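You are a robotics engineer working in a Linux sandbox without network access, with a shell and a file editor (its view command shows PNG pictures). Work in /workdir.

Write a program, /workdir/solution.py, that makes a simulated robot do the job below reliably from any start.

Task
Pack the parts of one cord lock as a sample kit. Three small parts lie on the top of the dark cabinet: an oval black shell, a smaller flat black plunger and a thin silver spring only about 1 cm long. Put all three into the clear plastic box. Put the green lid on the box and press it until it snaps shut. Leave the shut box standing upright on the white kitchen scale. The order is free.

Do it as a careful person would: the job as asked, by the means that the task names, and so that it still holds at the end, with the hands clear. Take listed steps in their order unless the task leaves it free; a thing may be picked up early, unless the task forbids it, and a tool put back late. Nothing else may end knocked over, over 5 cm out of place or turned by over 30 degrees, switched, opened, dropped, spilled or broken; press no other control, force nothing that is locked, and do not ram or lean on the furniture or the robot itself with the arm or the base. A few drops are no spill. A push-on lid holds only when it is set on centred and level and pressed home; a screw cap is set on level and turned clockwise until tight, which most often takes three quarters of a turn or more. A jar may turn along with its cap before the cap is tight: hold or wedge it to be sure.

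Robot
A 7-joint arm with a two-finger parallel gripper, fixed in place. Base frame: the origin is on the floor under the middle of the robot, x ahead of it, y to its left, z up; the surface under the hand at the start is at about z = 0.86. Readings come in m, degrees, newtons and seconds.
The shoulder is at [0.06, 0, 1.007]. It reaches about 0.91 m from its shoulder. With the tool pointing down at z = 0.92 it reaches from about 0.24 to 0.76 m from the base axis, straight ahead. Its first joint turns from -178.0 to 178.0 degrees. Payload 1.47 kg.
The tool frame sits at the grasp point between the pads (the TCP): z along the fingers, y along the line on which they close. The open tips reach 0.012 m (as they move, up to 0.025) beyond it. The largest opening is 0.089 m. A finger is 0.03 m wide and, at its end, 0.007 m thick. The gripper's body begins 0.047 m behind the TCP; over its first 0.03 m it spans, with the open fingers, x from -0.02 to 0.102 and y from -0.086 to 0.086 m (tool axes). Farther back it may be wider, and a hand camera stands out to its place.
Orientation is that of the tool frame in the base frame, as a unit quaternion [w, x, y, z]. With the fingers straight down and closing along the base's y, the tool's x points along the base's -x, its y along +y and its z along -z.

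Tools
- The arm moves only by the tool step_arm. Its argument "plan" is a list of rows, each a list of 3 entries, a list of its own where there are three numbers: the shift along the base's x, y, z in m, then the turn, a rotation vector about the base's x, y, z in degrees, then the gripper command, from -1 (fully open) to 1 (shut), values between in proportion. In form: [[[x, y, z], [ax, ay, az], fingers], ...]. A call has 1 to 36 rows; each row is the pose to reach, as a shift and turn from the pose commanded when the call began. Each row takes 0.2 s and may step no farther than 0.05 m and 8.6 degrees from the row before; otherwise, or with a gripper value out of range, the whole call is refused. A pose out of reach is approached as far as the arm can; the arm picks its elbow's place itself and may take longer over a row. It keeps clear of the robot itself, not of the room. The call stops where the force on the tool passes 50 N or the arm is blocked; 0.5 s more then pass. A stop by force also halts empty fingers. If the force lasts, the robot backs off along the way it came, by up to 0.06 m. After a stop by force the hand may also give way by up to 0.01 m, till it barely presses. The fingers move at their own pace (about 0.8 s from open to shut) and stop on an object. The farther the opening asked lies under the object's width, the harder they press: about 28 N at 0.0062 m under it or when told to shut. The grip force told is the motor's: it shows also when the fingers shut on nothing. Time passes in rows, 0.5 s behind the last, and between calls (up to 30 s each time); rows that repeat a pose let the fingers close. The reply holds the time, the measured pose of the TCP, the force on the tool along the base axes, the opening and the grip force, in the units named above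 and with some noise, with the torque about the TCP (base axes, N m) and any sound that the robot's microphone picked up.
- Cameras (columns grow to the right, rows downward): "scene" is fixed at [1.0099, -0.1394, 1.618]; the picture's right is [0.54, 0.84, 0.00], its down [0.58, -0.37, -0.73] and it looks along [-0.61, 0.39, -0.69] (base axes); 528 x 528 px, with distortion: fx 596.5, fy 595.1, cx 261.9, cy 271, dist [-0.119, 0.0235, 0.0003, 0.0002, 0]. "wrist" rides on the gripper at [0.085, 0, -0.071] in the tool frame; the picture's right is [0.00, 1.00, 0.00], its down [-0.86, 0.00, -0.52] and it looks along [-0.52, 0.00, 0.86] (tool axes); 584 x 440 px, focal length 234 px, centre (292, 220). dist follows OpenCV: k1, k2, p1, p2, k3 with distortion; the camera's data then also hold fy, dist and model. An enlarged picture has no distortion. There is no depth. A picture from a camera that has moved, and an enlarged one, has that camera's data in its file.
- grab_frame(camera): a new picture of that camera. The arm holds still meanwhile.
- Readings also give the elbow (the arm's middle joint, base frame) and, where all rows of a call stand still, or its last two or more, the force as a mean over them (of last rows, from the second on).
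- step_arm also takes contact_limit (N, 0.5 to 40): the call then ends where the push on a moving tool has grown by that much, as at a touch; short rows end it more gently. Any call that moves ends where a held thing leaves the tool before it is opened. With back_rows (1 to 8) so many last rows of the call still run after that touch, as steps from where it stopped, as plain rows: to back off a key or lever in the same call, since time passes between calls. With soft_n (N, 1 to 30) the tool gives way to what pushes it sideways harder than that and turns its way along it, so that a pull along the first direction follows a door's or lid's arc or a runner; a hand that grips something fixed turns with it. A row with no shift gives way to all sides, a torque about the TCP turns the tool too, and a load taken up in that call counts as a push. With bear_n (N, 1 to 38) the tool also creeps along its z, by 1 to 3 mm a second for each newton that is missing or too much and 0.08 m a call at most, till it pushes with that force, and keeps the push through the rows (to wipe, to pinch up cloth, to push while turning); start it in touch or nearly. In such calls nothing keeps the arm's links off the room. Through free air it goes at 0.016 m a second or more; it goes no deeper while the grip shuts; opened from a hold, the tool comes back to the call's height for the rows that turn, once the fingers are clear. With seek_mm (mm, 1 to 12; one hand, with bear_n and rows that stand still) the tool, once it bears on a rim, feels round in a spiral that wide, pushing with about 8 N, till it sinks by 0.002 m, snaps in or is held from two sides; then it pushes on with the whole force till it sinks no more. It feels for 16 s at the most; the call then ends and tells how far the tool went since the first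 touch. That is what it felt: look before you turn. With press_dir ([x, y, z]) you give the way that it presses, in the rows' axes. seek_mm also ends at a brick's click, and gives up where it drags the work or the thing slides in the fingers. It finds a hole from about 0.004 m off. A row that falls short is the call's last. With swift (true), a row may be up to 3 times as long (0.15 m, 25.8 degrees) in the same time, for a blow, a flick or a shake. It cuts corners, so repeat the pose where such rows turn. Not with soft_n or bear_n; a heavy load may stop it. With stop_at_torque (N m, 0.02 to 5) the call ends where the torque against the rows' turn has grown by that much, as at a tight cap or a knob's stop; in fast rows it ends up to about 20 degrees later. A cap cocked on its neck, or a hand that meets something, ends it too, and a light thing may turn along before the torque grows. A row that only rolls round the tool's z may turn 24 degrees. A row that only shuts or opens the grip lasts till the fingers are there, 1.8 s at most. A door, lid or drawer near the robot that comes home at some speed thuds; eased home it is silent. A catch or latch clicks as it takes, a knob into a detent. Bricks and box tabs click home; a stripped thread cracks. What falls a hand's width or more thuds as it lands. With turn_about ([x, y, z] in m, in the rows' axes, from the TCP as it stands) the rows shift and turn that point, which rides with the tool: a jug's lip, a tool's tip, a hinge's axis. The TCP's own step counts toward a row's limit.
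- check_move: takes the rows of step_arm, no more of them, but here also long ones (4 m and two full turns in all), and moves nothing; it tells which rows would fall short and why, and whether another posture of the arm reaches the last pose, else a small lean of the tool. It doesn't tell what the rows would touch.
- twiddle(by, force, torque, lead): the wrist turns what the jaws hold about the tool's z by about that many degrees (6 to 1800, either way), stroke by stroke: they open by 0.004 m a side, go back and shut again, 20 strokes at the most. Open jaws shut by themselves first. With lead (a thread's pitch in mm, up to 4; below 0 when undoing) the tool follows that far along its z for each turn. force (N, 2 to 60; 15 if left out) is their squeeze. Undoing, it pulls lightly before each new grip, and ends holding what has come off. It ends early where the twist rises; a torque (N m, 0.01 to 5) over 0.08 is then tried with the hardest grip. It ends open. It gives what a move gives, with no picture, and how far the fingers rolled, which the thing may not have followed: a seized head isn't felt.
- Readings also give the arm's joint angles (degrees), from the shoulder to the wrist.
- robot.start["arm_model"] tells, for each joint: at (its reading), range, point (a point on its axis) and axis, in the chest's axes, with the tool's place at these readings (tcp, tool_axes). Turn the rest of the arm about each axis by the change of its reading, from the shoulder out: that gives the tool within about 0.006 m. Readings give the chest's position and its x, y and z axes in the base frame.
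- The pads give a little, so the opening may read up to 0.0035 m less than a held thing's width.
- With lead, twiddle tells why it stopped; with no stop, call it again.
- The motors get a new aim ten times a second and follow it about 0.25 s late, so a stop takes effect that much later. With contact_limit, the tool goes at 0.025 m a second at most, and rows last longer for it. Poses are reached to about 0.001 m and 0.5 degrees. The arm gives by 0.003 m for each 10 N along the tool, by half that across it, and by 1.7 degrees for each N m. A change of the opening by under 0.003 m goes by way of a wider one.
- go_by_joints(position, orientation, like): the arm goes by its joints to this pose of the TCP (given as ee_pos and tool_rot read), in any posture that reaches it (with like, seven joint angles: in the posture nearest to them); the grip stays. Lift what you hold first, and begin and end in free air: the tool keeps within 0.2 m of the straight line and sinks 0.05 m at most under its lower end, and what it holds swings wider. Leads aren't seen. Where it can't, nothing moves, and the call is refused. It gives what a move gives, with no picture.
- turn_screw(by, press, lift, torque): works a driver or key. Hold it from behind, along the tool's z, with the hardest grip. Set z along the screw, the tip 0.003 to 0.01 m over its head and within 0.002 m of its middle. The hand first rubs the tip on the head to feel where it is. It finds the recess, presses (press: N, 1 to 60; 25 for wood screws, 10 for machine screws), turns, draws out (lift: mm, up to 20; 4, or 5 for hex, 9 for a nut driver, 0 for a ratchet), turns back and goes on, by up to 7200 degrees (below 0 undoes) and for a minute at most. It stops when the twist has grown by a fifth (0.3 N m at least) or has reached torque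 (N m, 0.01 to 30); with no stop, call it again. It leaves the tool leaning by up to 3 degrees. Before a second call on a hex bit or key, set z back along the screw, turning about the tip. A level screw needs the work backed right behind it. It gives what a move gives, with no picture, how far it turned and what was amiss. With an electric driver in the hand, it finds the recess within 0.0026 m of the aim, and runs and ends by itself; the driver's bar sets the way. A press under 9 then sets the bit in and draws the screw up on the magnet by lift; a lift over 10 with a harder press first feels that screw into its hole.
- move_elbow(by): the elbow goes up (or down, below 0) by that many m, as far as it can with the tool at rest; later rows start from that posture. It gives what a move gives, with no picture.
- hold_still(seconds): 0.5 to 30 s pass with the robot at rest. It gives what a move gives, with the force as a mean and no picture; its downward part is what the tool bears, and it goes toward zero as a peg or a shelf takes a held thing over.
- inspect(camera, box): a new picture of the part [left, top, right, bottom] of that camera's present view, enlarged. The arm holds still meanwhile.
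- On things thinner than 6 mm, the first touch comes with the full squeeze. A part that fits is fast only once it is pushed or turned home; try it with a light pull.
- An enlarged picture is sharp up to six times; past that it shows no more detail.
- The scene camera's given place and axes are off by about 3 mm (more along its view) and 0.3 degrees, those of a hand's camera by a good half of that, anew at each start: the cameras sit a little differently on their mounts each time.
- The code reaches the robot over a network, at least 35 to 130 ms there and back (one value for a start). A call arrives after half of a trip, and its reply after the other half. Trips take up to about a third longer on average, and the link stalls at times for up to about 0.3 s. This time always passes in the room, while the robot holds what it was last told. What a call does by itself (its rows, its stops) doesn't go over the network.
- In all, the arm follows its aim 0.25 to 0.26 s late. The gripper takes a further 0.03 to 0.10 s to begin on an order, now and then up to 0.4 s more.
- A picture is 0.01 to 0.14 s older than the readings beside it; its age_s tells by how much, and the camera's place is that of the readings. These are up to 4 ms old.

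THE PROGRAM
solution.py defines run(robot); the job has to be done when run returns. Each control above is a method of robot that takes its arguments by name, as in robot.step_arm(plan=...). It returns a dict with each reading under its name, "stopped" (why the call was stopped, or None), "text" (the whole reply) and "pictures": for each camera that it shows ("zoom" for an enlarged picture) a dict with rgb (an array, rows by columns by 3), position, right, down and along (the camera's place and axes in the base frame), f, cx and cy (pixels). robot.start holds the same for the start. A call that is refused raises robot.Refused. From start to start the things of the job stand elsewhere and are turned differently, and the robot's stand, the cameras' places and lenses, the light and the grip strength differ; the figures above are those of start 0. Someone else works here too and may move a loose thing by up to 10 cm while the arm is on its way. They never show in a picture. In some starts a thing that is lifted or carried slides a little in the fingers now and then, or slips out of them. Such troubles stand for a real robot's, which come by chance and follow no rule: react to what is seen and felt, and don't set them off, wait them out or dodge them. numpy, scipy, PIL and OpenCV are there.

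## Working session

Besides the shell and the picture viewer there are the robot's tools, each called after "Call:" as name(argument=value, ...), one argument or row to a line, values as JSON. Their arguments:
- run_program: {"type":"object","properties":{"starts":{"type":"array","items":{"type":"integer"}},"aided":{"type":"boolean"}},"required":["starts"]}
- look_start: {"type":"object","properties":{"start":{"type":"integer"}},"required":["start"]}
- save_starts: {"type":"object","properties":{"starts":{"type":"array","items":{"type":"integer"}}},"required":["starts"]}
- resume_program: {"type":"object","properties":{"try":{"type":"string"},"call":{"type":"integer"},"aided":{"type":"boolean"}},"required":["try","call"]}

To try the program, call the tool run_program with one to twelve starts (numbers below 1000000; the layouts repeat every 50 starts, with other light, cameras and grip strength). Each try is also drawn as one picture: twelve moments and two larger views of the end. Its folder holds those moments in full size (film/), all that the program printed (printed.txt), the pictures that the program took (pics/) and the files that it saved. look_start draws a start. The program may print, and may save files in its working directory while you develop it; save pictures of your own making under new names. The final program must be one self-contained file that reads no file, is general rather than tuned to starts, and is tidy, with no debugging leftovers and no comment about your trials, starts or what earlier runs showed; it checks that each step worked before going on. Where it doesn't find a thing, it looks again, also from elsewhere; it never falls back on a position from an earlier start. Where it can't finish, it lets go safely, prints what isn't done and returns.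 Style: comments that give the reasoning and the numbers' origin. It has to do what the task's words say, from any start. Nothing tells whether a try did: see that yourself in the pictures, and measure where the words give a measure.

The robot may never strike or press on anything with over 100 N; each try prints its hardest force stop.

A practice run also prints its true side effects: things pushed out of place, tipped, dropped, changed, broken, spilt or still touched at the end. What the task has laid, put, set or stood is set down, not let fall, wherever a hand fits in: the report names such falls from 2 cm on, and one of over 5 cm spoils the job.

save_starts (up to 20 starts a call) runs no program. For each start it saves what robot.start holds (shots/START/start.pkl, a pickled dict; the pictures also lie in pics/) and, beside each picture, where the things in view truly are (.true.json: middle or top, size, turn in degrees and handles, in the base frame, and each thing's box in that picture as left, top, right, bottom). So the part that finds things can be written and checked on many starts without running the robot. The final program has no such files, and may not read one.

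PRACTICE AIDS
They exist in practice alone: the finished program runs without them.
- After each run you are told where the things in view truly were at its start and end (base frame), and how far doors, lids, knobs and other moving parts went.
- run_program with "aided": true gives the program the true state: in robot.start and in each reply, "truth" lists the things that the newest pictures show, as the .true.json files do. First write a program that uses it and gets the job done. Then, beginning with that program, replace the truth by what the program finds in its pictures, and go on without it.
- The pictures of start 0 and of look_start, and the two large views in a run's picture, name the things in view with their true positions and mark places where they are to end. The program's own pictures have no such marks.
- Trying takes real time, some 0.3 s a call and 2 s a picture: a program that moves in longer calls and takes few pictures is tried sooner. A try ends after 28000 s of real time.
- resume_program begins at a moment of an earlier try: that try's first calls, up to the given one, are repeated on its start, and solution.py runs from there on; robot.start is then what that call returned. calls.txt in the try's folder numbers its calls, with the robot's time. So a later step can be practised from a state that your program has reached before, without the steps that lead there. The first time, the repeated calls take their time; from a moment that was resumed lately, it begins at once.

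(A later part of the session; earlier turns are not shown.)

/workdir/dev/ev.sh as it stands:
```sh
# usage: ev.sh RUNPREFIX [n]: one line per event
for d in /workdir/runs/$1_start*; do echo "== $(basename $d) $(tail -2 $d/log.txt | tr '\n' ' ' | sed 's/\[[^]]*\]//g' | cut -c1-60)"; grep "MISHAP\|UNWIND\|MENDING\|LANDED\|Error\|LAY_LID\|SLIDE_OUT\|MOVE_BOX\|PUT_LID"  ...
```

```bash
cd /workdir/dev && cat p5_room.py
```

```text
# ------------------------------------------------------------------ moving and looking in the room
SCALE_Z = TABLE_Z + 0.018       # top of the scale
CLUTTER_HEIGHT = 0.28            # other things are taken to be as tall as a large flask
BOX_RIM = 0.060                 # the box's outline above its foot
BOX_FLOOR = 0.003
DROOP = 0.02                    # by which an end of the box may sink if it turns in the fingers
LID_RIM = 0.024                 # the lid's outline above the feet of its two tabs
LID_SEAT = 0.0065               # and above the box's outline when it is on
HEIGHTS = {"scale": [SCALE_Z], "box": [TABLE_Z + BOX_RIM, SCALE_Z + BOX_RIM],
           "lid": [TABLE_Z + LID_RIM, TABLE_Z + BOX_RIM + LID_SEAT, SCALE_Z + BOX_RIM + LID_SEAT]}


class Room:
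    """What is known of the cabinet and the things on it, and how the hand gets about among them."""

    def __init__(self, arm):
        self.arm = arm
        self.surveyed = False
        self.cabinet = None
        self.pan = None                 # the scale's weighing pan, with `across` pointing at the wall
        self.things = {}                # name: where it was last seen
        self.clutter = np.zeros((0, 3))     # points under whatever else stands on the cabinet
        self.no_parts = []              # spots that looked like a part from afar but were none
        self.held = None                # name of what the hand carries, that thing and the hand at the pick
        self.load = np.zeros((0, 3))    # its corners in the tool frame

    def take(self, name, pose, corners):
        self.held, self.load = (name, self.things.pop(name), pose), pose.local(corners)

    def carried(self):
        """Where the held thing is if it has kept its place in the fingers."""
        _, thing, pick = self.held
        pose = self.arm.measured
        return thing.moved(pose.world(pick.local(thing.centre)), thing.heading + pose.heading - pick.heading)

    def leave(self):
        if self.held is not None:
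            self.things[self.held[0]] = self.carried()
        self.held, self.load = None, np.zeros((0, 3))

    def past_wall(self, points):
        if self.cabinet is None:
            return -np.inf
        return self.cabinet.local(points)[1].max() - self.cabinet.width / 2 + 0.012      # the edge is known to 8 mm

    def near_clutter(self, points, margin):
        if not len(self.clutter):
            return np.zeros(len(points), bool)
        return spatial.distance.cdist(points[:, :2], self.clutter[::3, :2]).min(axis=1) < margin

    def headroom(self, points, margin, ignore=()):
        """Least height of the points over the cabinet and the things on it, widened by the margin."""
        ground = TABLE_Z + CLUTTER_HEIGHT * self.near_clutter(points, min(margin, 0.025))
        for name, thing in self.things.items():
            if name not in ignore:      # tops lie up to 4 mm above the outlines
                ground = np.maximum(ground, thing.covers(points, margin) * (thing.highest + 0.004))
        return (points[:, 2] - ground).min()

    def fits(self, pose, opening, margin, ignore):
        """Whether the hand keeps that far from all things but the named ones."""
        return self.headroom(pose.world(hull(opening)), margin, ignore) > -0.001

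    def allows(self, pose, opening=0.04, spare=0.01):
        """In reach, with the wrist well off its stop (175 degrees) and the hand off the wall and the clutter."""
        if not in_reach(pose, spare) or abs(pose.heading - azimuth(pose.p)) > 140:
            return False
        points = pose.world(hull(opening))
        low = points[points[:, 2] < TABLE_Z + CLUTTER_HEIGHT + 0.015]
        return self.past_wall(points) < 0 and not self.near_clutter(low, 0.025).any()

    def detour(self, goal):
        """Two poses to pass with a load so that, should it slip, it lands on bare wood, away from the edges.
        It comes over the scale from one side, clear of the button, and has done its turning by then."""
        pose, load, scale = self.arm.pose, self.carried(), self.things["scale"]
        grasp = pose.local(load.centre)
        start, end = load.centre, goal.world(grasp)
        entries = [end]
        if scale.covers(end) and not scale.covers(start, 0.02):
            entries = self.pan.world(np.array([1, -1]) * (scale.width + load.length + 0.02) / 2, self.pan.local(end)[1])
        bends = np.vstack([start, self.cabinet.grid(0.03)])
        bends = bends[np.hypot(*(bends - SHOULDER).T[:2]) < max(flat_distance(p, SHOULDER) for p in (start, end)) + 0.02]

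        def cost(a, b):     # a risky metre counts nine
            way = np.linspace(a, b, 25)
            risky = ~self.cabinet.covers(way, -0.04 - 0.4 * load.length)
            for name in {"scale", "lid"} & self.things.keys():
                risky |= self.things[name].covers(way, 0.03 + 0.3 * load.length)
            return np.hypot(*(b - a).T[:2]) * (1 + 8 * risky.mean(axis=0))

        costs = np.array([cost(start[None], bends) + cost(entry[None], bends) + cost(entry, end) for entry in entries])
        side, best = np.unravel_index(costs.argmin(), costs.shape)
        bend, entry = bends[best], entries[side]
        share = flat_distance(start, bend) / (flat_distance(start, bend) + flat_distance(bend, entry) + 1e-9)
        return [turned.at(at_height(point - turned.R @ grasp, min(pose.p[2], goal.p[2])))
                for point, turned in ((bend, pose.blend(goal, share)), (entry, goal))]

    def bounded(self, pose, shape):
        """The nearest pose that is off the wall and in reach."""
        if self.cabinet is not None:
            pose = pose.shifted(-self.cabinet.across * max(self.past_wall(pose.world(shape)), 0.0))
        for _ in range(30):
            if in_reach(pose, 0.012):
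                break
            pose = pose.shifted(unit(azimuth(pose.p)) * np.copysign(0.004, 0.4 - flat_distance(pose.p, SHOULDER)))
        return pose

    def route(self, goal):
        """A way to the goal no higher than need be, so that nothing can fall far: 15 mm over whatever
        comes within 35 mm, which covers the corners that the arm cuts. Loads go at 0.1 m/s."""
        arm = self.arm
        shape = np.vstack([hull(max(arm.width, arm.opening)), self.load])
        stops, stride = ([goal], 0.035) if self.held is None else ([*self.detour(goal), goal], 0.02)
        path = [self.bounded(pose, shape) for pose in [arm.pose, *steps(arm.pose, stops, stride)]]
        z = np.array([pose.p[2] + max(0.015 - self.headroom(pose.world(shape), 0.035), 0.0) for pose in path])
        z = np.minimum(np.maximum.accumulate(z), np.maximum.accumulate(z[::-1])[::-1])      # no dips
        return [self.bounded(pose.at(at_height(pose.p, h)), shape) for pose, h in zip(path, z)] + [goal]

    def unwind(self):
        """When the upper arm passes the upright, the first and third joints may wind up against each other and
        near their stops. They are unwound where it is upright again, high over the cabinet, so that the hand
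        hardly swings. Both poses and the joint angles come from the arm model."""
        arm, direction = self.arm, azimuth(self.cabinet.centre)
        upright, ahead = (Pose(at_height(SHOULDER, z) + radius * unit(direction), direction)
                          for radius, z in ((0.433, 1.227), (0.507, 1.203)))
        arm.move(self.route(upright), 0.045)
        if arm.measured.p[2] > ahead.p[2]:
            arm.by_joints(ahead, [direction, 15, 0, 58, 0, 107, 0])

    def approach(self, goal, wary=False):
        """True if the hand got there. If wary, the load goes over the scale by touch: it takes 3 N to shift that."""
        arm = self.arm
        for _ in range(3):
            if self.held is None and self.cabinet is not None and (abs(arm.joints[[0, 2]]) > (140, 100)).any():
                self.unwind()
            path = self.route(goal)
            over = [wary and self.things["scale"].covers(pose.world(self.load), 0.03).any() for pose in path]
            free = max(1, [*over, True].index(True))
            arm.move(path[:free], 0.045)
            if free < len(path) and arm.run(steps(arm.pose, path[free:], 0.045), contact_limit=1.5):
                raise Mishap("the box met the scale")
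            if np.linalg.norm(arm.measured.p - goal.p) < 0.012:
                return True
            arm.mend_elbow()
        return False

    def travel(self, goal, wary=False):
        if not self.approach(goal, wary):
            raise Mishap("the arm fell short")

    def viewpoint(self, point, distance, heading=None):
        """A pose with the camera as straight above the point as may be. A pitch of 12 degrees puts
        the point in the middle of the part of the picture that the fingers leave free."""
        outward = azimuth(point)
        wanted = outward if heading is None else heading
        options = itertools.product(np.arange(-0.2, 0.6, 0.01), (0, 0.06, 0.12),
                                    {wanted, (wanted + outward) / 2, outward, outward - 45, outward + 45})
        for back, higher, heading in sorted(options, key=lambda o: abs(o[0]) + 1.5 * o[1] + 0.004 * abs(o[2] - wanted)):
            pitch, roll, _ = np.degrees(np.arctan2(back * unit(heading - outward), distance + higher))
            pose = Pose(point + UP * (distance + higher) - unit(outward) * back, heading, 12 + pitch, roll)
            pose = pose.shifted(-pose.R @ CAMERA)
            if self.allows(pose, FULL_OPEN):
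                return pose
        raise Mishap("there is no place to look from")

    def look(self, point, distance, radius, heading=None):
        self.approach(self.viewpoint(point, distance, heading))     # a picture from nearby does as well
        return self.arm.close_up(point, radius)

    def overview(self, direction, radius):
        """A wide picture from 0.5 m above the cabinet, with the camera looking straight down."""
        self.arm.opening = FULL_OPEN
        pose = Pose(at_height(SHOULDER, TABLE_Z + 0.5) + radius * unit(direction), direction, CAMERA_LEAN)
        self.approach(pose.shifted(-pose.R @ CAMERA))
        return self.arm.picture()

    def survey(self):
        """Find the cabinet, starting towards the wood in the first pictures, then note the large things."""
        start = {name: View(picture) for name, picture in self.arm.robot.start["pictures"].items()}
        direction = way_to_wood(start.values())
        for turn in (0, 25, -25, 60, -60, 100, -100):
            view = self.overview(direction + turn, 0.47)
            cabinet = find_cabinet([view])
            if cabinet is not None:
                break
        else:
            raise Mishap("the cabinet was not found")
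        self.cabinet, self.pan, self.no_parts = cabinet, None, []
        for outline in (SCALE, LID, BOX):
            frame = self.things.get(outline.name) or self.spot(outline, view)
            if frame is not None:
                self.things[outline.name] = frame
        views = [view] + [self.overview_of(along) for along in (0.3, -0.23)]
        self.cabinet = find_cabinet(views) or cabinet
        self.clutter = find_clutter(self.cabinet, views, start["scene"])
        for thing in self.things.values():
            self.explain(thing)
        self.surveyed = True

    def overview_of(self, along):
        middle = self.cabinet.world(along)
        return self.overview(azimuth(middle), np.clip(flat_distance(middle, SHOULDER), 0.42, 0.52))

    def explain(self, thing):
        """What lies under a known thing, or is hidden by it, is no clutter."""
        self.clutter = self.clutter[~thing.covers(self.clutter, 0.045)]

    def may_be(self, outline, points):
        """Whether the thing's outline could be centred there. The box is as high as what it stands on makes it."""
        free = self.cabinet.covers(points, 0.02)
        if outline is BOX and "scale" in self.things:
            scale = self.things["scale"]
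            free &= scale.covers(points, 0.06) if points[0, 0, 2] > HEIGHTS["box"][0] + 0.012 else ~scale.covers(points)
        return free

    def spot(self, outline, view, not_at=()):
        """The likeliest place of a large thing in a wide picture, or None."""
        def allowed(points):
            free = self.may_be(outline, points)
            for place in not_at:
                free &= np.linalg.norm(points - at_height(place, points[0, 0, 2]), axis=-1) > 0.04
            return free

        found = [outline.match(view, at_height(self.cabinet.centre, z), self.cabinet.length / 2, allowed)
                 for z in HEIGHTS[outline.name]]
        score, frame = max(found, key=lambda pair: pair[0])
        return frame if score > 0.45 else None

    def measure(self, outline, view, near):
        """The thing in a close picture, up to 0.12 m from `near`, and whether its outline fits well."""
        heights, fits = np.array(HEIGHTS[outline.name]), []
        for z in heights:
            score, frame = outline.match(view, at_height(near, z), 0.12, lambda points: self.may_be(outline, points))
            if score > 0.4:
                fits.append((*outline.refine(view, frame), frame))
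        if not fits:
            return None, False
        share, fitted, frame = max(fits, key=lambda fit: fit[0])
        z = heights[abs(heights - 0.003 - fitted.centre[2]).argmin()]       # blur makes the fit up to 6 mm too low
        higher = fitted.centre[2] - z
        if outline is LID and (share < 0.95 or higher > 0.006):     # it may lean on something
            tilted_share, tilted = max((outline.refine(view, fit[2], True) for fit in fits), key=lambda fit: fit[0])
            if tilted_share >= max(share, outline.share) and tilted.tilt > 3:
                return tilted, True
        if share < outline.share or abs(higher) > 0.025:
            return frame, False
        if not -0.012 < higher < 0.008 and outline is not SCALE:
            return fitted, True         # it lies on something
        ray = fitted.centre - view.position
        return fitted.moved(view.position + ray * (z - view.position[2]) / ray[2], fitted.heading), True

    def guesses(self, outline):
        """Places worth a close look: where the thing was last seen, then what wide pictures from several
        places suggest. In those the clear box does not show on the white scale, so that is tried as well."""
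        if outline.name in self.things:
            yield self.things[outline.name].centre
        if outline is BOX and "scale" in self.things:
            yield self.things["scale"].centre + UP * BOX_RIM
        tried = []
        for along in (0.0, -0.25, 0.25, 0.0):
            frame = self.spot(outline, self.overview_of(along), tried)
            if frame is not None:
                tried.append(frame.centre)
                yield frame.centre

    def locate(self, outline, distance=0.3, heading=None):
        """A large thing, measured from straight above it, and that picture."""
        for place in self.guesses(outline):
            for _ in range(3):      # follow it if it lies off the picture's middle
                view = self.look(place, distance, outline.length / 2 + 0.05, heading)
                frame, good = self.measure(outline, view, place)
                if good:
                    self.things[outline.name] = frame
                    self.explain(frame)
                if frame is None or flat_distance(frame.centre, place) < 0.03:
                    break
                place = frame.centre
            if good:
                return frame, view
        raise Mishap(f"the {outline.name} was not found")

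    def check_unmoved(self, outline, view):
        """Things can be moved while the arm is on its way, so they are checked at the last moment.
        The hand or the box hides up to half of the outline then."""
        last = self.things[outline.name]
        if outline.refine(view, last)[0] < 0.5:
            score, frame = outline.match(view, last.centre, 0.11, lambda points: self.may_be(outline, points))
            if score > 0.4 and flat_distance(frame.centre, last.centre) > 0.014:
                self.things[outline.name] = frame
                raise Mishap(f"the {outline.name} has been moved")

    def measure_pan(self):
        """The pan lies 0.018 m behind the scale's middle; display and button are on the side away from the wall."""
        scale, _ = self.locate(SCALE, 0.36)
        heading = scale.heading + (180 if scale.along @ self.cabinet.across < 0 else 0)
        self.pan = Frame(scale.centre + 0.018 * unit(heading), heading - 90, 0.146, 0.14)

    def check_scale(self, view):
        pan, self.pan = self.pan, None      # it is measured anew if the check fails
        self.check_unmoved(SCALE, view)
        self.pan = pan

    def stands_on_pan(self, box):
        return self.pan.covers(box.centre, -0.027) and abs(box.centre[2] - SCALE_Z - BOX_RIM) < 0.01

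    def in_the_open(self, point):
        """Whether the hand could stand there turned any way: its fingers need 35 mm, and its knuckles,
        which only the box is high enough to meet, 70 mm."""
        return self.cabinet.covers(point, -0.04) and not any(
            self.things[name].covers(point, margin)
            for name, margin in (("scale", 0.035), ("lid", 0.035), ("box", 0.07)) if name in self.things)

    def elbow_room(self, box):
        """The width of the bare wood round a box standing there. The lid can be moved away, so it counts less."""
        points = box.grid(0.03)
        gaps = [-self.cabinet.beyond(points).max(), self.things["scale"].beyond(points).min()]
        if "lid" in self.things:
            gaps.append(self.things["lid"].beyond(points).min() + 0.03)
        return min(*gaps, box.beyond(self.clutter).min(initial=1.0) - 0.02)

    def free_places(self, lid):
        """Where else on the cabinet the lid could lie, 45 mm clear of all things and of where it is now.
        Places near it and far from both the wall and the front edge come first."""
        middles = sorted(self.cabinet.grid(0.03), key=lambda middle: (
            flat_distance(middle, lid.centre) + 2 * max(abs(self.cabinet.local(middle)[1]) - 0.08, 0.0)))
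        for middle, turn in itertools.product(middles, (0, 90)):
            place = lid.moved(middle + UP * LID_RIM, lid.heading + turn)
            points = place.grid(0.02)
            if (self.cabinet.covers(points, -0.02).all() and not self.near_clutter(points, 0.05).any()
                    and not any(thing.covers(points, 0.045).any() for thing in self.things.values())):
                yield place

    def on_wood(self, points, view):
        """Which points of the cabinet's top the picture shows bare, with 4 mm to spare."""
        bare = self.cabinet.covers(points, -0.005)
        for name in HEIGHTS.keys() & self.things.keys():
            thing = self.things[name]
            for z in np.linspace(TABLE_Z, thing.centre[2], 3):
                ray = points - view.position
                bare &= ~thing.covers(view.position + ray * (z - view.position[2]) / ray[..., 2:], 0.004)
        return bare

    def parts_on_cabinet(self, view, around, half):
        parts = find_parts(view, at_height(around, TABLE_Z + 0.003), half, on_wood=True)
        return [part for part in parts
                if self.on_wood(part.centre, view) and not self.near_clutter(part.centre[None], 0.03)[0]]

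    def locate_part(self, kinds):
        """One of these parts. Look closely where they were last seen; else go over the cabinet patch by patch,
        nearest first, and then once more from lower down. None if they are nowhere."""
        origin = next((self.things[kind].centre for kind in kinds if kind in self.things), at_height(SHOULDER, TABLE_Z))
        spots = self.cabinet.grid(0.02)
        spots = spots[(np.linalg.norm(spots - SHOULDER, axis=1) < 0.86) & ~self.near_clutter(spots, 0.08)]
        for distance, radius in ((0.42, 0.14), (0.32, 0.1)):
            left = spots
            while True:
                for kind in kinds:
                    if self.confirm_part(kind):
                        return self.things[kind]
                if len(left) < 4:
                    break
                nearest = left[np.linalg.norm(left - origin, axis=1).argmin()]
                middle = left[np.linalg.norm(left - nearest, axis=1) < 1.1 * radius].mean(axis=0)
                view = self.look(middle, distance, radius)
                for part in self.parts_on_cabinet(view, middle, 1.8 * radius):
                    if all(flat_distance(part.centre, spot) > 0.012 for spot in self.no_parts):
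                        self.things[part.kind] = part
                u, v = view.project(left)       # a part is only found whole, so 40 pixels of border don't count
                seen = (abs(u - view.width / 2) < view.width / 2 - 40) & (abs(v - view.height / 2) < view.height / 2 - 40)
                left = left[~seen & (np.linalg.norm(left - nearest, axis=1) > 0.03)]
        return None

    def confirm_part(self, kind):
        last = self.things.pop(kind, None)
        if last is None:
            return False
        view = self.look(at_height(last.centre, TABLE_Z), 0.2, 0.05)
        for part in sorted(self.parts_on_cabinet(view, last.centre, 0.08),
                           key=lambda part: -flat_distance(part.centre, last.centre)):
            if part.kind != "spring" or has_coils(view, part):
                self.things[part.kind] = part
            else:
                self.no_parts.append(part.centre)
        return kind in self.things
```

```bash
cd /workdir/dev && sed -n 1,330p p6_job.py
```

```text
# ------------------------------------------------------------------ the job
class RimGrip:
    """A pinch from above on a long side, or an end, of the box or lid. `side` tells on which side of the tool's y
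    the thing lies, `offset` how far the hand is from the middle of that side, `depth` how far down the tips go."""

    def __init__(self, side, depth, pitch, offset, at_end=False):
        self.side, self.depth, self.pitch, self.offset, self.at_end = side, depth, pitch, offset, at_end

    @staticmethod
    def for_box(side, pitch, offset):
        """Even the upper corner of the 30 mm wide tips goes 21 mm down the wall."""
        return RimGrip(side, 0.021 + 0.015 * np.tan(np.radians(abs(pitch))), pitch, offset)

    @staticmethod
    def for_lid(side, pitch=0.0, offset=0.0, at_end=False):
        """The lower corner of the tips stands in the lid's recess, 1 mm below its outline."""
        return RimGrip(side, 0.001 - 0.015 * np.tan(np.radians(abs(pitch))), pitch, offset, at_end)

    def pose(self, thing, flip, roll=0.0):
        turn = flip + 90 * self.at_end
        heading = facing(thing.heading + turn, thing.centre)
        out = 0.078 if self.at_end else 0.042       # the rims of both are about that far from the middle
        place = complex(self.offset, self.side * out) * np.exp(1j * np.radians(turn))
        rim = thing.world(place.real, place.imag)
        lean = -np.degrees(np.arcsin([thing.up @ unit(heading), thing.up @ unit(heading - 90)]))
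        pose = Pose(rim, heading, self.pitch + lean[0], self.side * roll + lean[1])
        return pose.shifted((self.depth - TIP) * pose.R[:, 2])


def corners(thing, height):
    """Points all over the top and the foot of a thing."""
    top = thing.grid(0.05)
    return np.vstack([top, top - thing.up * height])


def strain(pose):
    return abs(pose.heading - azimuth(pose.p))


class Job:
    SAG = 6.0       # degrees by which the box hangs when held by one tapered wall
    SLOTS = {"shell": -0.025, "spring": 0.0, "plunger": 0.025}      # along the box; leaves room for the fingers

    def __init__(self, robot):
        self.arm = Arm(robot)
        self.room = Room(self.arm)
        self.way_back = None        # the pose that puts the held thing back on the cabinet
        self.lid_loose = False      # whether the lid may have been left on top of something
        self.tried = []             # all grips so far
        self.handled = set()        # parts that have been in the fingers
        self.released = set()       # parts let go of on the box's floor
        self.goes = dict.fromkeys(PARTS, 6)     # left for each part while the box stands on the cabinet
        self.packed = set()
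        self.on_scale = False
        self.looked_under_lid = False

    # -------------------------------------------------------------- taking and leaving
    def cheapest(self, name, choices):
        """Choices are (cost, grip pose, ...). A grip much like an earlier one costs more, so that a second try differs."""
        if not choices:
            raise Mishap(f"the {name} is out of reach")

        def cost(choice):
            return choice[0] + 25 * sum(flat_distance(old.p, choice[1].p) < 0.015
                                        and np.linalg.norm(old.turn_to(choice[1])) < 20 for old in self.tried)

        return min(choices, key=cost)[1:]

    def holds(self, name):
        """The lid's rim reads 12 mm, the box's 7 mm, and the parts 10 to 23 mm; empty fingers read 0."""
        if not 0.003 < self.arm.width < 0.03:
            raise Mishap(f"the fingers do not hold the {name}")

    def release(self, opening, rise):
        self.arm.grip(opening)
        self.room.leave()
        self.arm.rise(rise)

    def let_go(self):
        """After a mishap: put back whatever is still held, and lift the hand clear."""
        arm, room = self.arm, self.room
        if room.held is not None:
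            with contextlib.suppress(Mishap):
                self.holds("load")
                room.travel(self.way_back.shifted(UP * 0.02))
            with contextlib.suppress(Mishap):       # down by touch, also if the way back was barred
                self.holds("load")
                foot = arm.pose.world(room.load)[:, 2].min()
                arm.feel(arm.pose.shifted(UP * (TABLE_Z - foot)), slow=0.025, beyond=DROOP + 0.012)
        room.leave()
        with contextlib.suppress(Mishap):
            arm.grip(min(arm.width + 0.01, FULL_OPEN))
        with contextlib.suppress(Mishap):
            arm.rise(max(1.0 - arm.pose.p[2], 0.01))

    # -------------------------------------------------------------- the box
    def box_goal(self):
        """Crosswise on the front half of the pan, where the hand has room from the wall.
        It is shifted and turned towards the robot only if the lid could not be put on otherwise."""
        pan = self.room.pan
        options = [Frame(pan.world(x, y) + UP * BOX_RIM, pan.heading + turn, BOX.length, BOX.width)
                   for turn in (0, 8, -8, 15, -15) for x in (0, 0.012, -0.012) for y in (-0.02, -0.027, -0.034)]
        return next((goal for spare in (0.02, 0.015, 0.01, 0.005) for goal in options if self.lid_grips(goal, spare)),
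                    options[0])

    def box_grips(self, box, goal):
        """The box is taken by a wall, near the middle: farther along, its weight slowly twists it in the fingers."""
        choices = []
        for side, flip, end, pitch, offset in itertools.product(
                (1, -1), (0, 180), (0, 180), range(-10, 46, 5), (0, 0.01, -0.01, 0.02, -0.02)):
            grip = RimGrip.for_box(side, pitch, offset)
            place = grip.pose(goal, end, self.SAG)
            if not self.room.allows(place.shifted(UP * 0.03)):
                continue
            for roll in np.arange(self.SAG, 37, 5):
                pick = grip.pose(box, flip, roll)
                if self.room.allows(pick.shifted(UP * 0.015)):
                    cost = abs(pitch) + 2 * roll + 1500 * abs(offset) + 0.1 * (strain(pick) + strain(place))
                    choices.append((cost, pick, place, grip.pose(box, flip, self.SAG)))
                    break
        return choices

    def packing_place(self, box, parts):
        """Where the box is best filled, or None: near the parts but not in the hand's way, and with bare
        wood all round, from which a part that slips can be picked up again. 0.11 m of that is plenty."""
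        room, spots = self.room, np.array([part.centre for part in parts])
        hands = [np.array([pose.world(hull(opening)) for _, pose, opening in self.pinches(part, ["box"])]) for part in parts]

        def worth(place):
            width = min(room.elbow_room(place), place.beyond(spots).min() + 0.03, 0.11) + 0.03 * (place is box)
            way = np.linalg.norm(spots - place.centre, axis=1).mean() + flat_distance(place.centre, box.centre)
            return width - 0.05 * way if width > 0.055 else -1.0

        def serves(place, count):
            spare = 0.004 if place is box else 0.02     # a new place has more, or the box would be moved again
            hindered = any((place.covers(hand, spare) & (hand[..., 2] < place.highest + 0.01)).any(axis=1).all()
                           for hand in hands[:count] if len(hand))
            return (not hindered and all(self.slot(place, kind, 0.006 + spare) for kind in PARTS)
                    and (place is box or self.box_grips(box, place)))

        places = [box] + [box.moved(middle + UP * BOX_RIM, room.cabinet.heading + turn)
                          for middle in room.cabinet.grid(0.025) for turn in range(0, 180, 30)]
        places = sorted((place for place in places if worth(place) > -1.0), key=worth, reverse=True)
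        # Failing a place for all the parts, one for the first will do.
        return next((place for count in (len(parts), 1) for place in places if serves(place, count)), None)

    def move_box(self, box, goal):
        arm, room = self.arm, self.room
        pick, place, level = self.cheapest("box", self.box_grips(box, goal))
        arm.opening = 0.035
        room.travel(pick.shifted(-0.055 * pick.R[:, 2]))
        room.check_unmoved(BOX, arm.picture())
        self.tried.append(pick)
        if arm.run(steps(arm.pose, [pick], 0.005), contact_limit=3):
            raise Mishap("the fingers met something above the box")
        arm.grip(0.0)
        self.holds("box")
        room.take("box", level, corners(box, BOX_RIM + DROOP))
        self.way_back = pick
        arm.rise(0.015)
        room.travel(place.shifted(UP * (DROOP + 0.015)), wary=True)
        self.holds("box")
        # If one end lands first, 6 N turn the box level in the fingers. The next look tells how it stands.
        arm.feel(place, slow=0.025, beyond=0.008, force=6)
        self.release(0.03, 0.04)

    # -------------------------------------------------------------- the parts
    def contents(self, box):
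        floor = box.centre - UP * (BOX_RIM - BOX_FLOOR - 0.003)
        view = self.room.look(floor, 0.22, 0.06)
        parts = find_parts(view, floor, 0.1, on_wood=False)
        return {part.kind for part in parts if box.covers(part.centre, -0.012)}

    def part_grips(self, part, skews, ignore=()):
        """Free poses with the fingertips on the cabinet either side of the part, each with its cost and opening.
        `skews` gives the cost of each angle to a grip across it. A pitched hand stands on one corner
        of each tip, so it grips near that corner."""
        room, choices, ignore = self.room, [], [part.kind, *ignore]
        ground = at_height(part.centre, TABLE_Z)
        leans = [(0, slide) for slide in (0, 0.006, -0.006, 0.01, -0.01)]
        leans += [(pitch, -np.sign(pitch) * min(0.004 + 0.0005 * abs(pitch), 0.0125))
                  for pitch in (6, 12, 18, 24, 30, 36, 42, -6, -12)]
        for flip, sign, skew, spare, (pitch, slide) in itertools.product((0, 180), (1, -1), skews, (0.016, 0.009), leans):
            opening = unit(skew) @ (part.width, part.length, 0) + spare
            pose = Pose(ground, facing(part.heading + flip + sign * skew, ground), pitch)
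            pose = pose.shifted(-pose.R @ [slide, 0, TIP])
            pose = pose.shifted(UP * (TABLE_Z - pose.world(hull(opening))[:, 2].min()))
            if room.allows(pose.shifted(UP * 0.012)) and room.fits(pose, opening, 0.001, ignore):
                cost = (skews[skew] + pitch ** 2 / 20 + abs(pitch) + 0.05 * strain(pose) - 1000 * spare + 500 * abs(slide)
                        + sum(20 for margin in (0.004, 0.008) if not room.fits(pose, opening, margin, ignore)))
                choices.append((cost, pose, opening))
        return choices

    def pinches(self, part, ignore=()):
        """The spring must be taken squarely by its ends: the pads ride over its 3 mm of round, or shoot it away."""
        skews = {90: 0, 83: 15} if part.kind == "spring" else {0: 0, 15: 16, 30: 30, 50: 40, 90: 24}
        return self.part_grips(part, skews, ignore)

    def straddle(self, part, pose, opening):
        self.arm.opening = opening
        self.room.travel(pose.shifted(UP * 0.045))
        self.tried.append(pose)
        if abs(self.arm.feel(pose)) > 0.0025:
            raise Mishap(f"the fingers did not come down beside the {part.kind}")

    def slide_out(self, part):
        """Where there is no room to grip a part, cage it loosely between the fingers and slide it into the open."""
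        arm, room, choices = self.arm, self.room, []
        for (cost, pose, opening), way in itertools.product(self.part_grips(part, {0: 0, 20: 0, 40: 5, 60: 15}), (1, -1)):
            for length in np.arange(0.02, 0.2, 0.02):
                shift = way * length * pose.R[:, 1]
                end = pose.shifted(shift)
                if not (room.allows(end.shifted(UP * 0.012)) and room.fits(end, part.width + 0.003, 0.001, [part.kind])):
                    break
                if room.in_the_open(part.centre + shift):
                    choices.append((cost + 200 * length, pose, opening, shift))
                    break
        pose, opening, shift = self.cheapest(part.kind, choices)
        self.straddle(part, pose, opening)
        arm.grip(part.width + 0.003)
        if arm.run(steps(arm.pose, [arm.pose.shifted(shift + UP * 0.0003)] * 3, 0.005), contact_limit=5):
            raise Mishap(f"the {part.kind} could not be slid out")
        room.things[part.kind] = part.moved(part.centre + shift, pose.heading)
        arm.rise(0.04)

    def slot(self, box, kind, spare=0.01):
        """The pose that has the held part on the box's floor, or None. Only along the box is there room for the knuckles."""
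        floor = box.world(np.sign(box.along @ self.room.cabinet.along) * self.SLOTS[kind]) - UP * (BOX_RIM - BOX_FLOOR)
        heading = azimuth(floor) + wrap(box.heading + 90 - azimuth(floor), 180)
        for pitch in (8, 12, 16, 20):
            pose = Pose(floor, heading, pitch)
            pose = pose.shifted(-pose.R @ [-0.004, 0, TIP] + UP * 0.011 * np.sin(np.radians(pitch)))
            if self.room.allows(pose.shifted(UP * 0.075), spare=spare):
                return pose
        return None

    def pack(self, part):
        arm, room, kind = self.arm, self.room, part.kind
        slot = self.slot(room.things["box"], kind)
        if slot is None:
            raise Mishap("the inside of the box is out of reach")
        choices = self.pinches(part)
        if not choices:
            self.slide_out(part)
            return
        pick, opening = self.cheapest(kind, choices)
        self.straddle(part, pick, opening)
        arm.grip(0.0)
        self.holds(kind)
        room.take(kind, arm.pose, corners(part, 0.003))
        self.way_back = pick
        self.handled.add(kind)
        arm.rise(0.012)
        room.travel(slot.shifted(UP * 0.075))
        room.check_unmoved(BOX, arm.picture())
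        self.holds(kind)
        if not -0.004 < arm.feel(slot, slow=0.012) < 0.012:
            raise Mishap(f"the {kind} did not come down on the box's floor")
        self.release(arm.width + 0.007, 0.075)
        self.released.add(kind)
        self.goes[kind] = 0

    # -------------------------------------------------------------- the lid
    def lid_grips(self, box, spare=0.003, grips=(RimGrip.for_lid(1), RimGrip.for_lid(-1))):
        """The ways in which the hand can hold the lid over this box, and push it from the same side."""
        ways = []
        for grip, end in itertools.product(grips, (0, 180)):
            pose = grip.pose(box.raised(LID_SEAT + 0.026), end)
            if all(self.room.allows(pose.shifted(-grip.side * back * pose.R[:, 1]), spare=spare) for back in (0, 0.023)):
                ways.append((grip, end))
        return ways

    def lid_choices(self, lid, box, ways):
        choices = []
        for (grip, end), flip, roll in itertools.product(ways, (0, 180), range(0, 26, 5)):
            pick = grip.pose(lid, flip, roll)
            if self.room.allows(pick.shifted(UP * 0.02), spare=0.005):
                tight = not self.room.fits(pick, 0.03, 0.005, ["lid"])
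                cost = (200 * tight + 4 * roll + 4 * abs(grip.pitch) + 1500 * abs(grip.offset) + 50 * grip.at_end
                        + 0.2 * (strain(pick) + strain(grip.pose(box, end))))
                choices.append((cost, pick, grip, flip, roll, end))
        return choices

    def take_lid(self, lid, grip, flip, roll, depth=LID_RIM):
        """Pinch the raised rim. It stands only 4 mm over the recess, so the inner finger first touches down in that."""
        arm, room = self.arm, self.room
        pick, was_shut = grip.pose(lid, flip, roll), arm.snapped
        arm.opening = 0.03
        room.travel(pick.shifted(UP * 0.04))
        room.check_unmoved(LID, arm.picture())
        self.tried.append(pick)
        if abs(arm.feel(pick, slow=0.012, beyond=0.012)) > 0.012:
            raise Mishap("the inner finger did not come down on the lid")
        # If it drags on that floor, or meets the rim before the outer finger does, the lid rocks on its tabs
        # and ducks away. The small move inwards also frees the joints, which would swallow a bare rise of 0.7 mm.
        arm.move([arm.pose.shifted(UP * (0.0007 + 0.00016 * roll) + 0.003 * grip.side * pick.R[:, 1])])
        arm.grip(0.0)
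        self.holds("lid")
        if arm.snapped and not was_shut:
            raise Mishap("the lid has snapped shut at the touch")
        room.take("lid", grip.pose(lid, flip), corners(lid, depth))
        self.way_back, self.lid_loose = pick, True
        arm.rise(0.012)

    def move_lid(self, lid, goal):
        """Carry the lid and set it down by touch. If it lies level on the box, that may come along.
        No fine aim is needed here, so the hand may also pitch, and take it off the middle or by an end."""
        arm = self.arm
        depth = BOX_RIM + LID_SEAT if lid.tilt < 6 and lid.centre[2] > TABLE_Z + BOX_RIM else LID_RIM
        grips = [RimGrip.for_lid(side, pitch, *where) for side in (1, -1) for pitch in (0, 12, -12, 24, -24)
                 for where in ((0.0, False), (0.03, False), (-0.03, False), (0.0, True))]
        ways = self.lid_grips(goal.raised(-LID_SEAT), grips=grips)
        _, grip, flip, roll, end = self.cheapest("lid", self.lid_choices(lid, goal, ways))
        self.take_lid(lid, grip, flip, roll, depth)
        place, above = grip.pose(goal, end), max(TABLE_Z + depth - goal.centre[2], 0.0) + 0.02
        self.room.travel(place.shifted(UP * above), wary=arm.snapped)
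        self.holds("lid")
        height = arm.feel(place, slow=above, beyond=0.012)
        if height < -0.012:
            raise Mishap("the lid did not come down")
        arm.snapped |= height > 0.035       # a lid that bears the box is shut
        self.release(0.024, 0.02)

    def lay_lid_aside(self, lid):
        goal = next((place for place in self.room.free_places(lid) if len(self.lid_grips(place, 0.02)) > 2), None)
        if goal is None:
            raise Mishap("there is no room for the lid")
        self.move_lid(lid, goal)
```

```bash
cd /workdir/dev && sed -n '331,$p' p6_job.py
```

```text
    def fetch_lid(self, box):
        room = self.room
        lid = room.things.get("lid") or room.locate(LID)[0]
        choices = self.lid_choices(lid, box, self.lid_grips(box))
        if choices:
            # Box and lid in hand are measured with the hand turned the same way, so the camera's mounting error cancels.
            _, grip, _, _, end = self.cheapest("lid", choices)
            box, _ = room.locate(BOX, 0.25, grip.pose(box, end).heading)
            if not room.stands_on_pan(box):
                raise Mishap("the box has been moved")
        lid, _ = room.locate(LID)
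        choices = self.lid_choices(lid, box, self.lid_grips(box))
        if not choices:
            self.lay_lid_aside(lid)
            return
        _, grip, flip, roll, end = self.cheapest("lid", choices)
        self.take_lid(lid, grip, flip, roll)
        self.put_lid(box, grip, end)

    def put_lid(self, box, grip, end):
        """The skirt clears the box's flange by 0.5 mm a side, less than the arm can aim. So the lid is laid
        on 2 mm towards the hand, where its near side sinks over the flange, and is then pushed home."""
        arm, room = self.arm, self.room
        seat = grip.pose(box.raised(LID_SEAT), end)
        room.travel(seat.shifted(UP * 0.026))
        self.holds("lid")
        share, held = LID.refine(arm.picture(), room.carried())
        if share < 0.35:
            raise Mishap("the lid has shifted in the fingers")
        turned = Pose(seat.p, arm.measured.heading + wrap(box.heading - held.heading, 180))
        seat = turned.at(at_height(box.centre - turned.R @ arm.measured.local(held.centre), seat.p[2]))
        inward = grip.side * unit(box.heading + end - 90)
        # A tab that lands on an end of the box stops the lid 18 mm high; the skirt stops it 9 mm high.
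        for along in (0.0, 0.0014, -0.0014, 0.0028, -0.0028, 0.0042, -0.0042):
            goal = seat.shifted(along * box.along - 0.002 * inward)
            arm.move([arm.pose.at(at_height(arm.pose.p, seat.p[2] + 0.024)), goal.shifted(UP * 0.024)], 0.003)
            height = arm.feel(goal, slow=0.024)
            self.holds("lid")
            if height < 0.015:
                break
        if not -0.004 < height < 0.015:
            raise Mishap("the lid did not go down over the box")
        self.release(0.022, 0.02 - height)
        if height > 0.004:
            self.push_lid(box, inward)
        room.things["lid"] = held.moved(box.centre + UP * LID_SEAT, box.heading)
        self.press_lid(room.things["lid"])

    def push_lid(self, box, inward):
        """Push the near skirt with the back of the shut fingers (7 mm thick) until the far skirt drops
        off the flange. The last 3 mm, which cover all errors, just slide the box along."""
        arm = self.arm
        touch = arm.pose.at(box.centre - (LID.width / 2 + 0.007) * inward + UP * (TIP + 0.001))
        start = touch.shifted(-0.009 * inward)
        arm.opening = 0.0
        arm.move([start.at(at_height(start.p, arm.pose.p[2]))], 0.01)
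        if arm.run(steps(arm.pose, [start], 0.004), contact_limit=2):
            raise Mishap("the lid does not lie where it was put")
        arm.run(steps(start, [touch.shifted(0.003 * inward)] * 3, 0.001), contact_limit=4)
        arm.move([start, start.shifted(UP * 0.025)], 0.006)

    def press_lid(self, lid):
        """Press the middle with shut fingers, first gently; 30 N is well within what a kitchen scale bears."""
        arm, room = self.arm, self.room
        headings = sorted(azimuth(lid.centre) + np.arange(-100, 101, 20), key=lambda h: abs(h - arm.pose.heading))
        poses = [Pose(lid.centre, heading, pitch) for pitch in (0, 6, 12, 18) for heading in headings]
        poses = [pose.shifted(-pose.R @ [-0.015 * np.sign(pose.pitch), 0, TIP]) for pose in poses]
        pose = next((pose for pose in poses if room.allows(pose.shifted(UP * 0.02), 0.0)), None)
        if pose is None:
            raise Mishap("the lid is out of reach")
        arm.opening = 0.0
        room.travel(pose.shifted(UP * 0.02))
        for force in (12, 30):
            arm.feel(pose, beyond=0.02, force=force)
            arm.move([pose.shifted(UP * 0.012)], 0.005)
            if arm.snapped:
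                return
        raise Mishap("the lid did not snap")

    # -------------------------------------------------------------- the order of work
    def fill_on_cabinet(self, box):
        """Do the next thing towards filling the box before it goes on the scale; False if nothing is left to do.
        Up there a part that slips would land on the pan or against the scale's side, out of the fingers' reach."""
        room = self.room
        for kind in PARTS:
            if self.goes[kind] and room.locate_part([kind]) is None:
                self.goes[kind] = 0     # the box may hide it, or hold it already
        parts = sorted((room.things[kind] for kind in PARTS if self.goes[kind]),
                       key=lambda part: flat_distance(part.centre, SHOULDER))
        place = self.packing_place(box, parts) if parts else None
        if place is None:
            return False
        self.goes[parts[0].kind] -= 1
        if place is box:
            self.pack(parts[0])
        else:
            self.move_box(box, place)
        return True

    def step(self):
        """Look at the state of things and do what is next. True once all is done. The contents are
        checked on the scale, where they show against the white."""
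        room = self.room
        if not room.surveyed:
            room.survey()
        if room.pan is None:
            room.measure_pan()
        if self.arm.snapped:
            room.things.pop("box", None)        # from now on the lid stands for both
            lid, view = room.locate(LID)
            room.check_scale(view)
            self.on_scale = room.stands_on_pan(lid.raised(-LID_SEAT))
            if not self.on_scale:
                self.move_lid(lid, self.box_goal().raised(LID_SEAT))
            return self.on_scale
        if self.lid_loose:
            lid, _ = room.locate(LID)
            if lid.highest > TABLE_Z + LID_RIM + 0.01:
                self.lay_lid_aside(lid)
                return False
            self.lid_loose = False
        box, view = room.locate(BOX, 0.27)
        if room.pan.covers(box.centre, 0.03):
            room.check_scale(view)
        self.on_scale = room.stands_on_pan(box)
        if not self.on_scale and self.fill_on_cabinet(box):
            return False
        if not self.on_scale or not self.lid_grips(box):
            self.move_box(box, self.box_goal())
            return False
        self.packed = self.contents(box)
        missing = [kind for kind in PARTS if kind not in self.packed]
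        part = room.locate_part(missing) if missing else None
        if part is not None:
            self.pack(part)
        elif self.released.issuperset(missing):     # they were let go of in the box and lie nowhere else
            self.packed.update(missing)
            self.fetch_lid(box)
        elif not self.looked_under_lid:     # it stands on two tabs, so a part fits under it
            self.lay_lid_aside(room.locate(LID)[0])
            self.looked_under_lid = True
        elif self.handled.issuperset(missing):      # they can only have slipped into a corner of the box
            self.fetch_lid(box)
        else:
            raise Mishap("a part was not found")
        return False

    def left_to_do(self):
        left = [f"the {kind} was not seen in the box" for kind in PARTS if kind not in self.packed]
        return left + ["the lid is not shut"] * (not self.arm.snapped) + ["the box is not on the scale"] * (not self.on_scale)


def run(robot):
    job, mishaps = Job(robot), collections.Counter()
    for _ in range(45):     # seven steps do the job; the rest are for mishaps
        try:
            if job.step():
                break
        except Mishap as mishap:
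            print(f"Going on from a fresh look, since {mishap}.")
            job.let_go()
            mishaps[str(mishap)] += 1
            if mishaps[str(mishap)] == 3:       # no chance any more: perhaps the room was seen wrongly
                job.room.surveyed = False
            elif mishaps[str(mishap)] == 7:
                break
    left = job.left_to_do()
    print(f"Not done: {'; '.join(left)}." if left else "Done: the three parts are in the shut box, which stands on the scale.")
```

```bash
cd /workdir/dev && cat tail.py | head -120; cat cont.py; cat data.py; bash ev.sh 060 500 | grep -A1 "start30\|start38\|start34"
```

```text
# ================= dev logging (not part of the final program)
import functools, traceback, time
_T = {}; _LOG = open('log.txt', 'w'); _N = {'box': 'spare lidded box', 'lid': 'lid', 'scale': 'kitchen scale', 'shell': 'cord lock shell', 'plunger': 'cord lock plunger', 'spring': 'small spring'}
_S = {'t': 0, 'n': 0}
def _log(*a):
    print(f"[{_S['n']:3d} {_S['t']:5.1f}]", *a, file=_LOG, flush=True)
def _v(p): return '(' + ','.join(f'{x:.4f}' for x in p) + ')'
def _p(p): return f'{_v(p.p)} h{p.heading:.1f} p{p.pitch:.1f} r{p.roll:.1f}'
def _err(name, f):
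    t = _T.get(_N[name])
    if f is None or not t or 'centre' not in t: return ''
    d = (f.centre - t['centre']) * 1000
    return f" err along {d @ f.along:.1f} across {d @ f.across:.1f} yaw {wrap(f.heading - t['yaw'], 90):.1f} tilt {t.get('tilt')} z {t['foot_top_z']}"
def _f(f): return 'None' if f is None else f'{_v(f.centre)} h{f.heading:.1f} {f.length*1000:.1f}x{f.width*1000:.1f}'
def _wrap(owner, name, after=None, before=None):
    g = globals() if owner is None else None
    fn = g[name] if g else getattr(owner, name)
    def w(*a, **k):
        if before: before(*a, **k)
        r = fn(*a, **k)
        if after: after(r, *a, **k)
        return r
    if g: g[name] = w
    else: setattr(owner, name, w)
class _Robot:
    def __init__(s, r): s.r = r; s.start = r.start; s.Refused = r.Refused; s.note(r.start, None)
    def __getattr__(s, n):
        def f(**k):
            o = getattr(s.r, n)(**k); _S['n'] += 1; s.note(o, k.get('plan') and k['plan'][-1][2]); return o
        return f
    def note(s, reply, g):
        _S['t'] = reply.get('time', _S['t'])
        if g is not None: _S['g'] = g
        for t in reply.get('truth') or []:
            o = _T.get(t['name']); _T[t['name']] = t
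            if o and 'centre' in t and t['name'] != _N.get(_S.get('held')) and np.linalg.norm(np.array(o['centre']) - t['centre']) > 0.012:
                _log('  TRUTH moved', t['name'], o['centre'], '->', t['centre'], t.get('yaw'), t.get('tilt'))
        x = reply.get('stopped')
        if x and 'as much as was asked' not in x: _log('  STOP', x[:300])
        if reply.get('heard'): _log('  HEARD', reply['heard'])
_wrap(Arm, 'feel', lambda r, a, goal, **k: _log(f'  feel {r*1000:.1f} xy err {flat_distance(goal.p, a.measured.p)*1000:.1f} at', _p(a.measured), 'w', a.width))
_wrap(Arm, 'mend_elbow', lambda r, a: _log('  mended', a.joints.round()), lambda a: _log('MENDING', a.joints.round()))
_wrap(Room, 'unwind', lambda r, s: _log('  unwound', s.arm.joints.round()), lambda s: _log('UNWIND', s.arm.joints.round()))
_wrap(Arm, 'read', lambda r, a, reply: (reply['joint angles'][3] < 32 or abs(reply['joint angles'][2]) > 90) and _log('  JOINTS', reply['joint angles']))
_wrap(Arm, 'grip', lambda r, a, o: _log(f'  grip {o:.4f} -> {a.width}'))
_wrap(Job, 'packing_place', lambda r, j, b, p: _log('  place', 'stay' if r is b else _f(r), r and round(j.room.elbow_room(r), 3)))
_wrap(Room, 'approach', lambda r, a, goal, *w, **k: np.linalg.norm(goal.p - a.arm.measured.p) > 0.009 and _log('  travel off', _p(goal), _p(a.arm.measured)))
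_wrap(Outline, 'match', lambda r, o, *a, **k: _log(f'  match {o.name} {r[0]:.2f}', _f(r[1])))
_wrap(Outline, 'refine', lambda r, o, *a: _log(f'  refine {o.name} {r[0]:.2f}', _f(r[1]), _err(o.name, r[1])))
_wrap(None, 'find_cabinet', lambda r, v: _log('cabinet', _f(r)))
_wrap(Room, 'parts_on_cabinet', lambda r, *a, **k: _log('  parts', *[f'[{p.kind} {_f(p)}{_err(p.kind, p)[:36]}]' for p in r]))
_wrap(Job, 'contents', lambda r, *a: _log('contents', r))
_wrap(Job, 'straddle', before=lambda j, p, pose, o: _log('  part_grip', _p(pose), f'open {o:.3f} skew {wrap(pose.heading - p.heading, 180):.0f}'))
for _n in ('move_box', 'pack', 'slide_out', 'fetch_lid', 'lay_lid_aside', 'put_lid', 'push_lid', 'press_lid', 'move_lid', 'let_go'):
    _wrap(Job, _n, before=lambda *a, _n=_n, **k: _log(_n.upper(), getattr(a[-1], 'kind', '')))
def _rel():
    L, B = _T.get('lid'), _T.get('spare lidded box')
    if L and B and 'centre' in L:
        d = (np.array(L['centre']) - B['centre']) * 1000
        _log(f"  lid-box u {d @ unit(L['yaw']):.1f} v {d @ unit(L['yaw'] + 90):.1f} z {d[2]:.0f} tilt {L['tilt']} yaw {wrap(L['yaw'] - B['yaw'], 180)}")
_wrap(Job, 'push_lid', lambda *a: _rel(), lambda *a: _rel())
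_wrap(Mishap, '__init__', before=lambda s, m: _log('MISHAP', m))
_wrap(Room, 'take', lambda r, s, n, *a: _S.update(held=n))
_wrap(Room, 'leave', lambda r, s: _S.update(held=None))
def print(*a, **k):
    import builtins
    if 'file' in k: builtins.print(*a, **k)
    else:
        _log('PRINT', *a) if not a[0].startswith('Going') else None
        if not a[0].startswith('Going'): builtins.print(*a)
def _clut(r, s):
    x, y = s.cabinet.local(s.clutter); lab = np.round(x / 0.05) * 100 + np.round(y / 0.05)
    _log('clutter', round(s.cabinet.length, 2), len(x), sorted({(round(a / 0.05) * 5, round(b / 0.05) * 5) for a, b in zip(x, y)}))
_wrap(Room, 'survey', _clut)
_wrap(Room, 'check_unmoved', before=lambda s, o, v: _log('  CHECK', o.name))
_run = run
def run(robot):
    t0 = time.time()
    try: _run(_Robot(robot))
    except Exception:
        _log(traceback.format_exc()); raise
    _log('END real', round(time.time() - t0))
import sys,re; sys.path.insert(0,'/workdir/dev')
from data import *
ims=[]
for r in sys.argv[1:]:
    L=open(f'/workdir/runs/{r}/log.txt').read(); m=re.findall(r'\[ *(\d+)[^\]]*\] contents (.*)',L); P=logpics(r)
    n,c=m[-1]; im=load(P[int(n)])['rgb']; cv2.putText(im,f'{r} {n} {c}',(5,20),0,.55,(255,0,0),2); ims.append(im)
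sheet(ims,3)
import json,glob,cv2,numpy as np,os
def load(f):
    d=json.load(open(f[:-4]+'.json')); d['rgb']=cv2.imread(f)[...,::-1].copy(); return d
def pics(run,kind): return [load(f) for f in sorted(glob.glob(f'/workdir/runs/{run}/pics/*_{kind}.png'))]
def src(*names):
    return ''.join(open(f'/workdir/dev/{n}.py').read() for n in names)
def sheet(ims,cols,out='/workdir/dev/m.png',maxw=1800):
    H=max(i.shape[0] for i in ims);W=max(i.shape[1] for i in ims);o=[]
    for i in ims:
        if i.ndim==2: i=np.dstack([i]*3)
        c=np.zeros((H+2,W+2,3),np.uint8); c[:i.shape[0],:i.shape[1]]=np.clip(i,0,255); o.append(c)
    while len(o)%cols: o.append(o[0]*0)
    s=np.vstack([np.hstack(o[r:r+cols]) for r in range(0,len(o),cols)])
    if s.shape[1]>maxw: f=maxw/s.shape[1]; s=cv2.resize(s,None,fx=f,fy=f,interpolation=cv2.INTER_AREA)
    cv2.imwrite(out,s[...,::-1])
def logpics(run):
    """picture files in the order of the calls that took them, with the wrapper's call number"""
    calls=[l.split() for l in open(f'/workdir/runs/{run}/calls.txt')]
    ns=[int(c[0]) for c in calls if c[-1] in('inspect','grab_frame')]
    fs=[f for f in sorted(glob.glob(f'/workdir/runs/{run}/pics/*.png'),key=lambda f:int(os.path.basename(f).split('_')[0])) if not os.path.basename(f).startswith('000')]
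    return dict(zip(ns,fs))
== 060_start30    grip 0.0885 -> 0.0884  PRINT Not done: the shell was not 
29 MOVE_BOX ; 53 vplunger tilt 180 [251. -89.]; 79 vspring tilt 0 [ 65. -203.]; 129 vshell tilt 90 [300. -70.]; 162 UNWIND [-42. 36. 141. 105. -28. 93. 25.]; 206 MOVE_BOX ; 212 ! row 7: slip; 296 ASIDE ; 303 ! row 4: slip; 372 ! row 8: slip; 432 ! there is no room for the lid; (+15 repeats)
--
== 060_start34    refine scale 0.78 (0.3975,0.5432,0.8829) h90.2 220.0x170.
33 MOVE_BOX ; 57 vplunger tilt 180 [ 72. -187.]; 83 vspring tilt 93 [262. -75.]; 152 UNWIND [ 144. 18. -106. 124. 23. 51. -17.]; 161 ! the plunger did not come down on the box's floor; 177 ! the box has been moved; 229 vshell tilt 90 [128. -85.]; 251 ! the shell did not come down on the box's floor; 265 ! the box has been moved; 350 MOVE_BOX ; 404 PUT_LID ; (+5 repeats)
--
== 060_start38    grip 0.0885 -> 0.0886  PRINT Not done: the shell was not 
23 MOVE_BOX ; 48 vplunger tilt 0 [ 44. -220.]; 174 vspring tilt 0 [ -63. -185.]; 181 UNWIND [-68. 45. 135. 145. -38. 62. 31.]; 235 MOVE_BOX ; 322 ASIDE ; 384 ! a part was not found; (+6 repeats)
```

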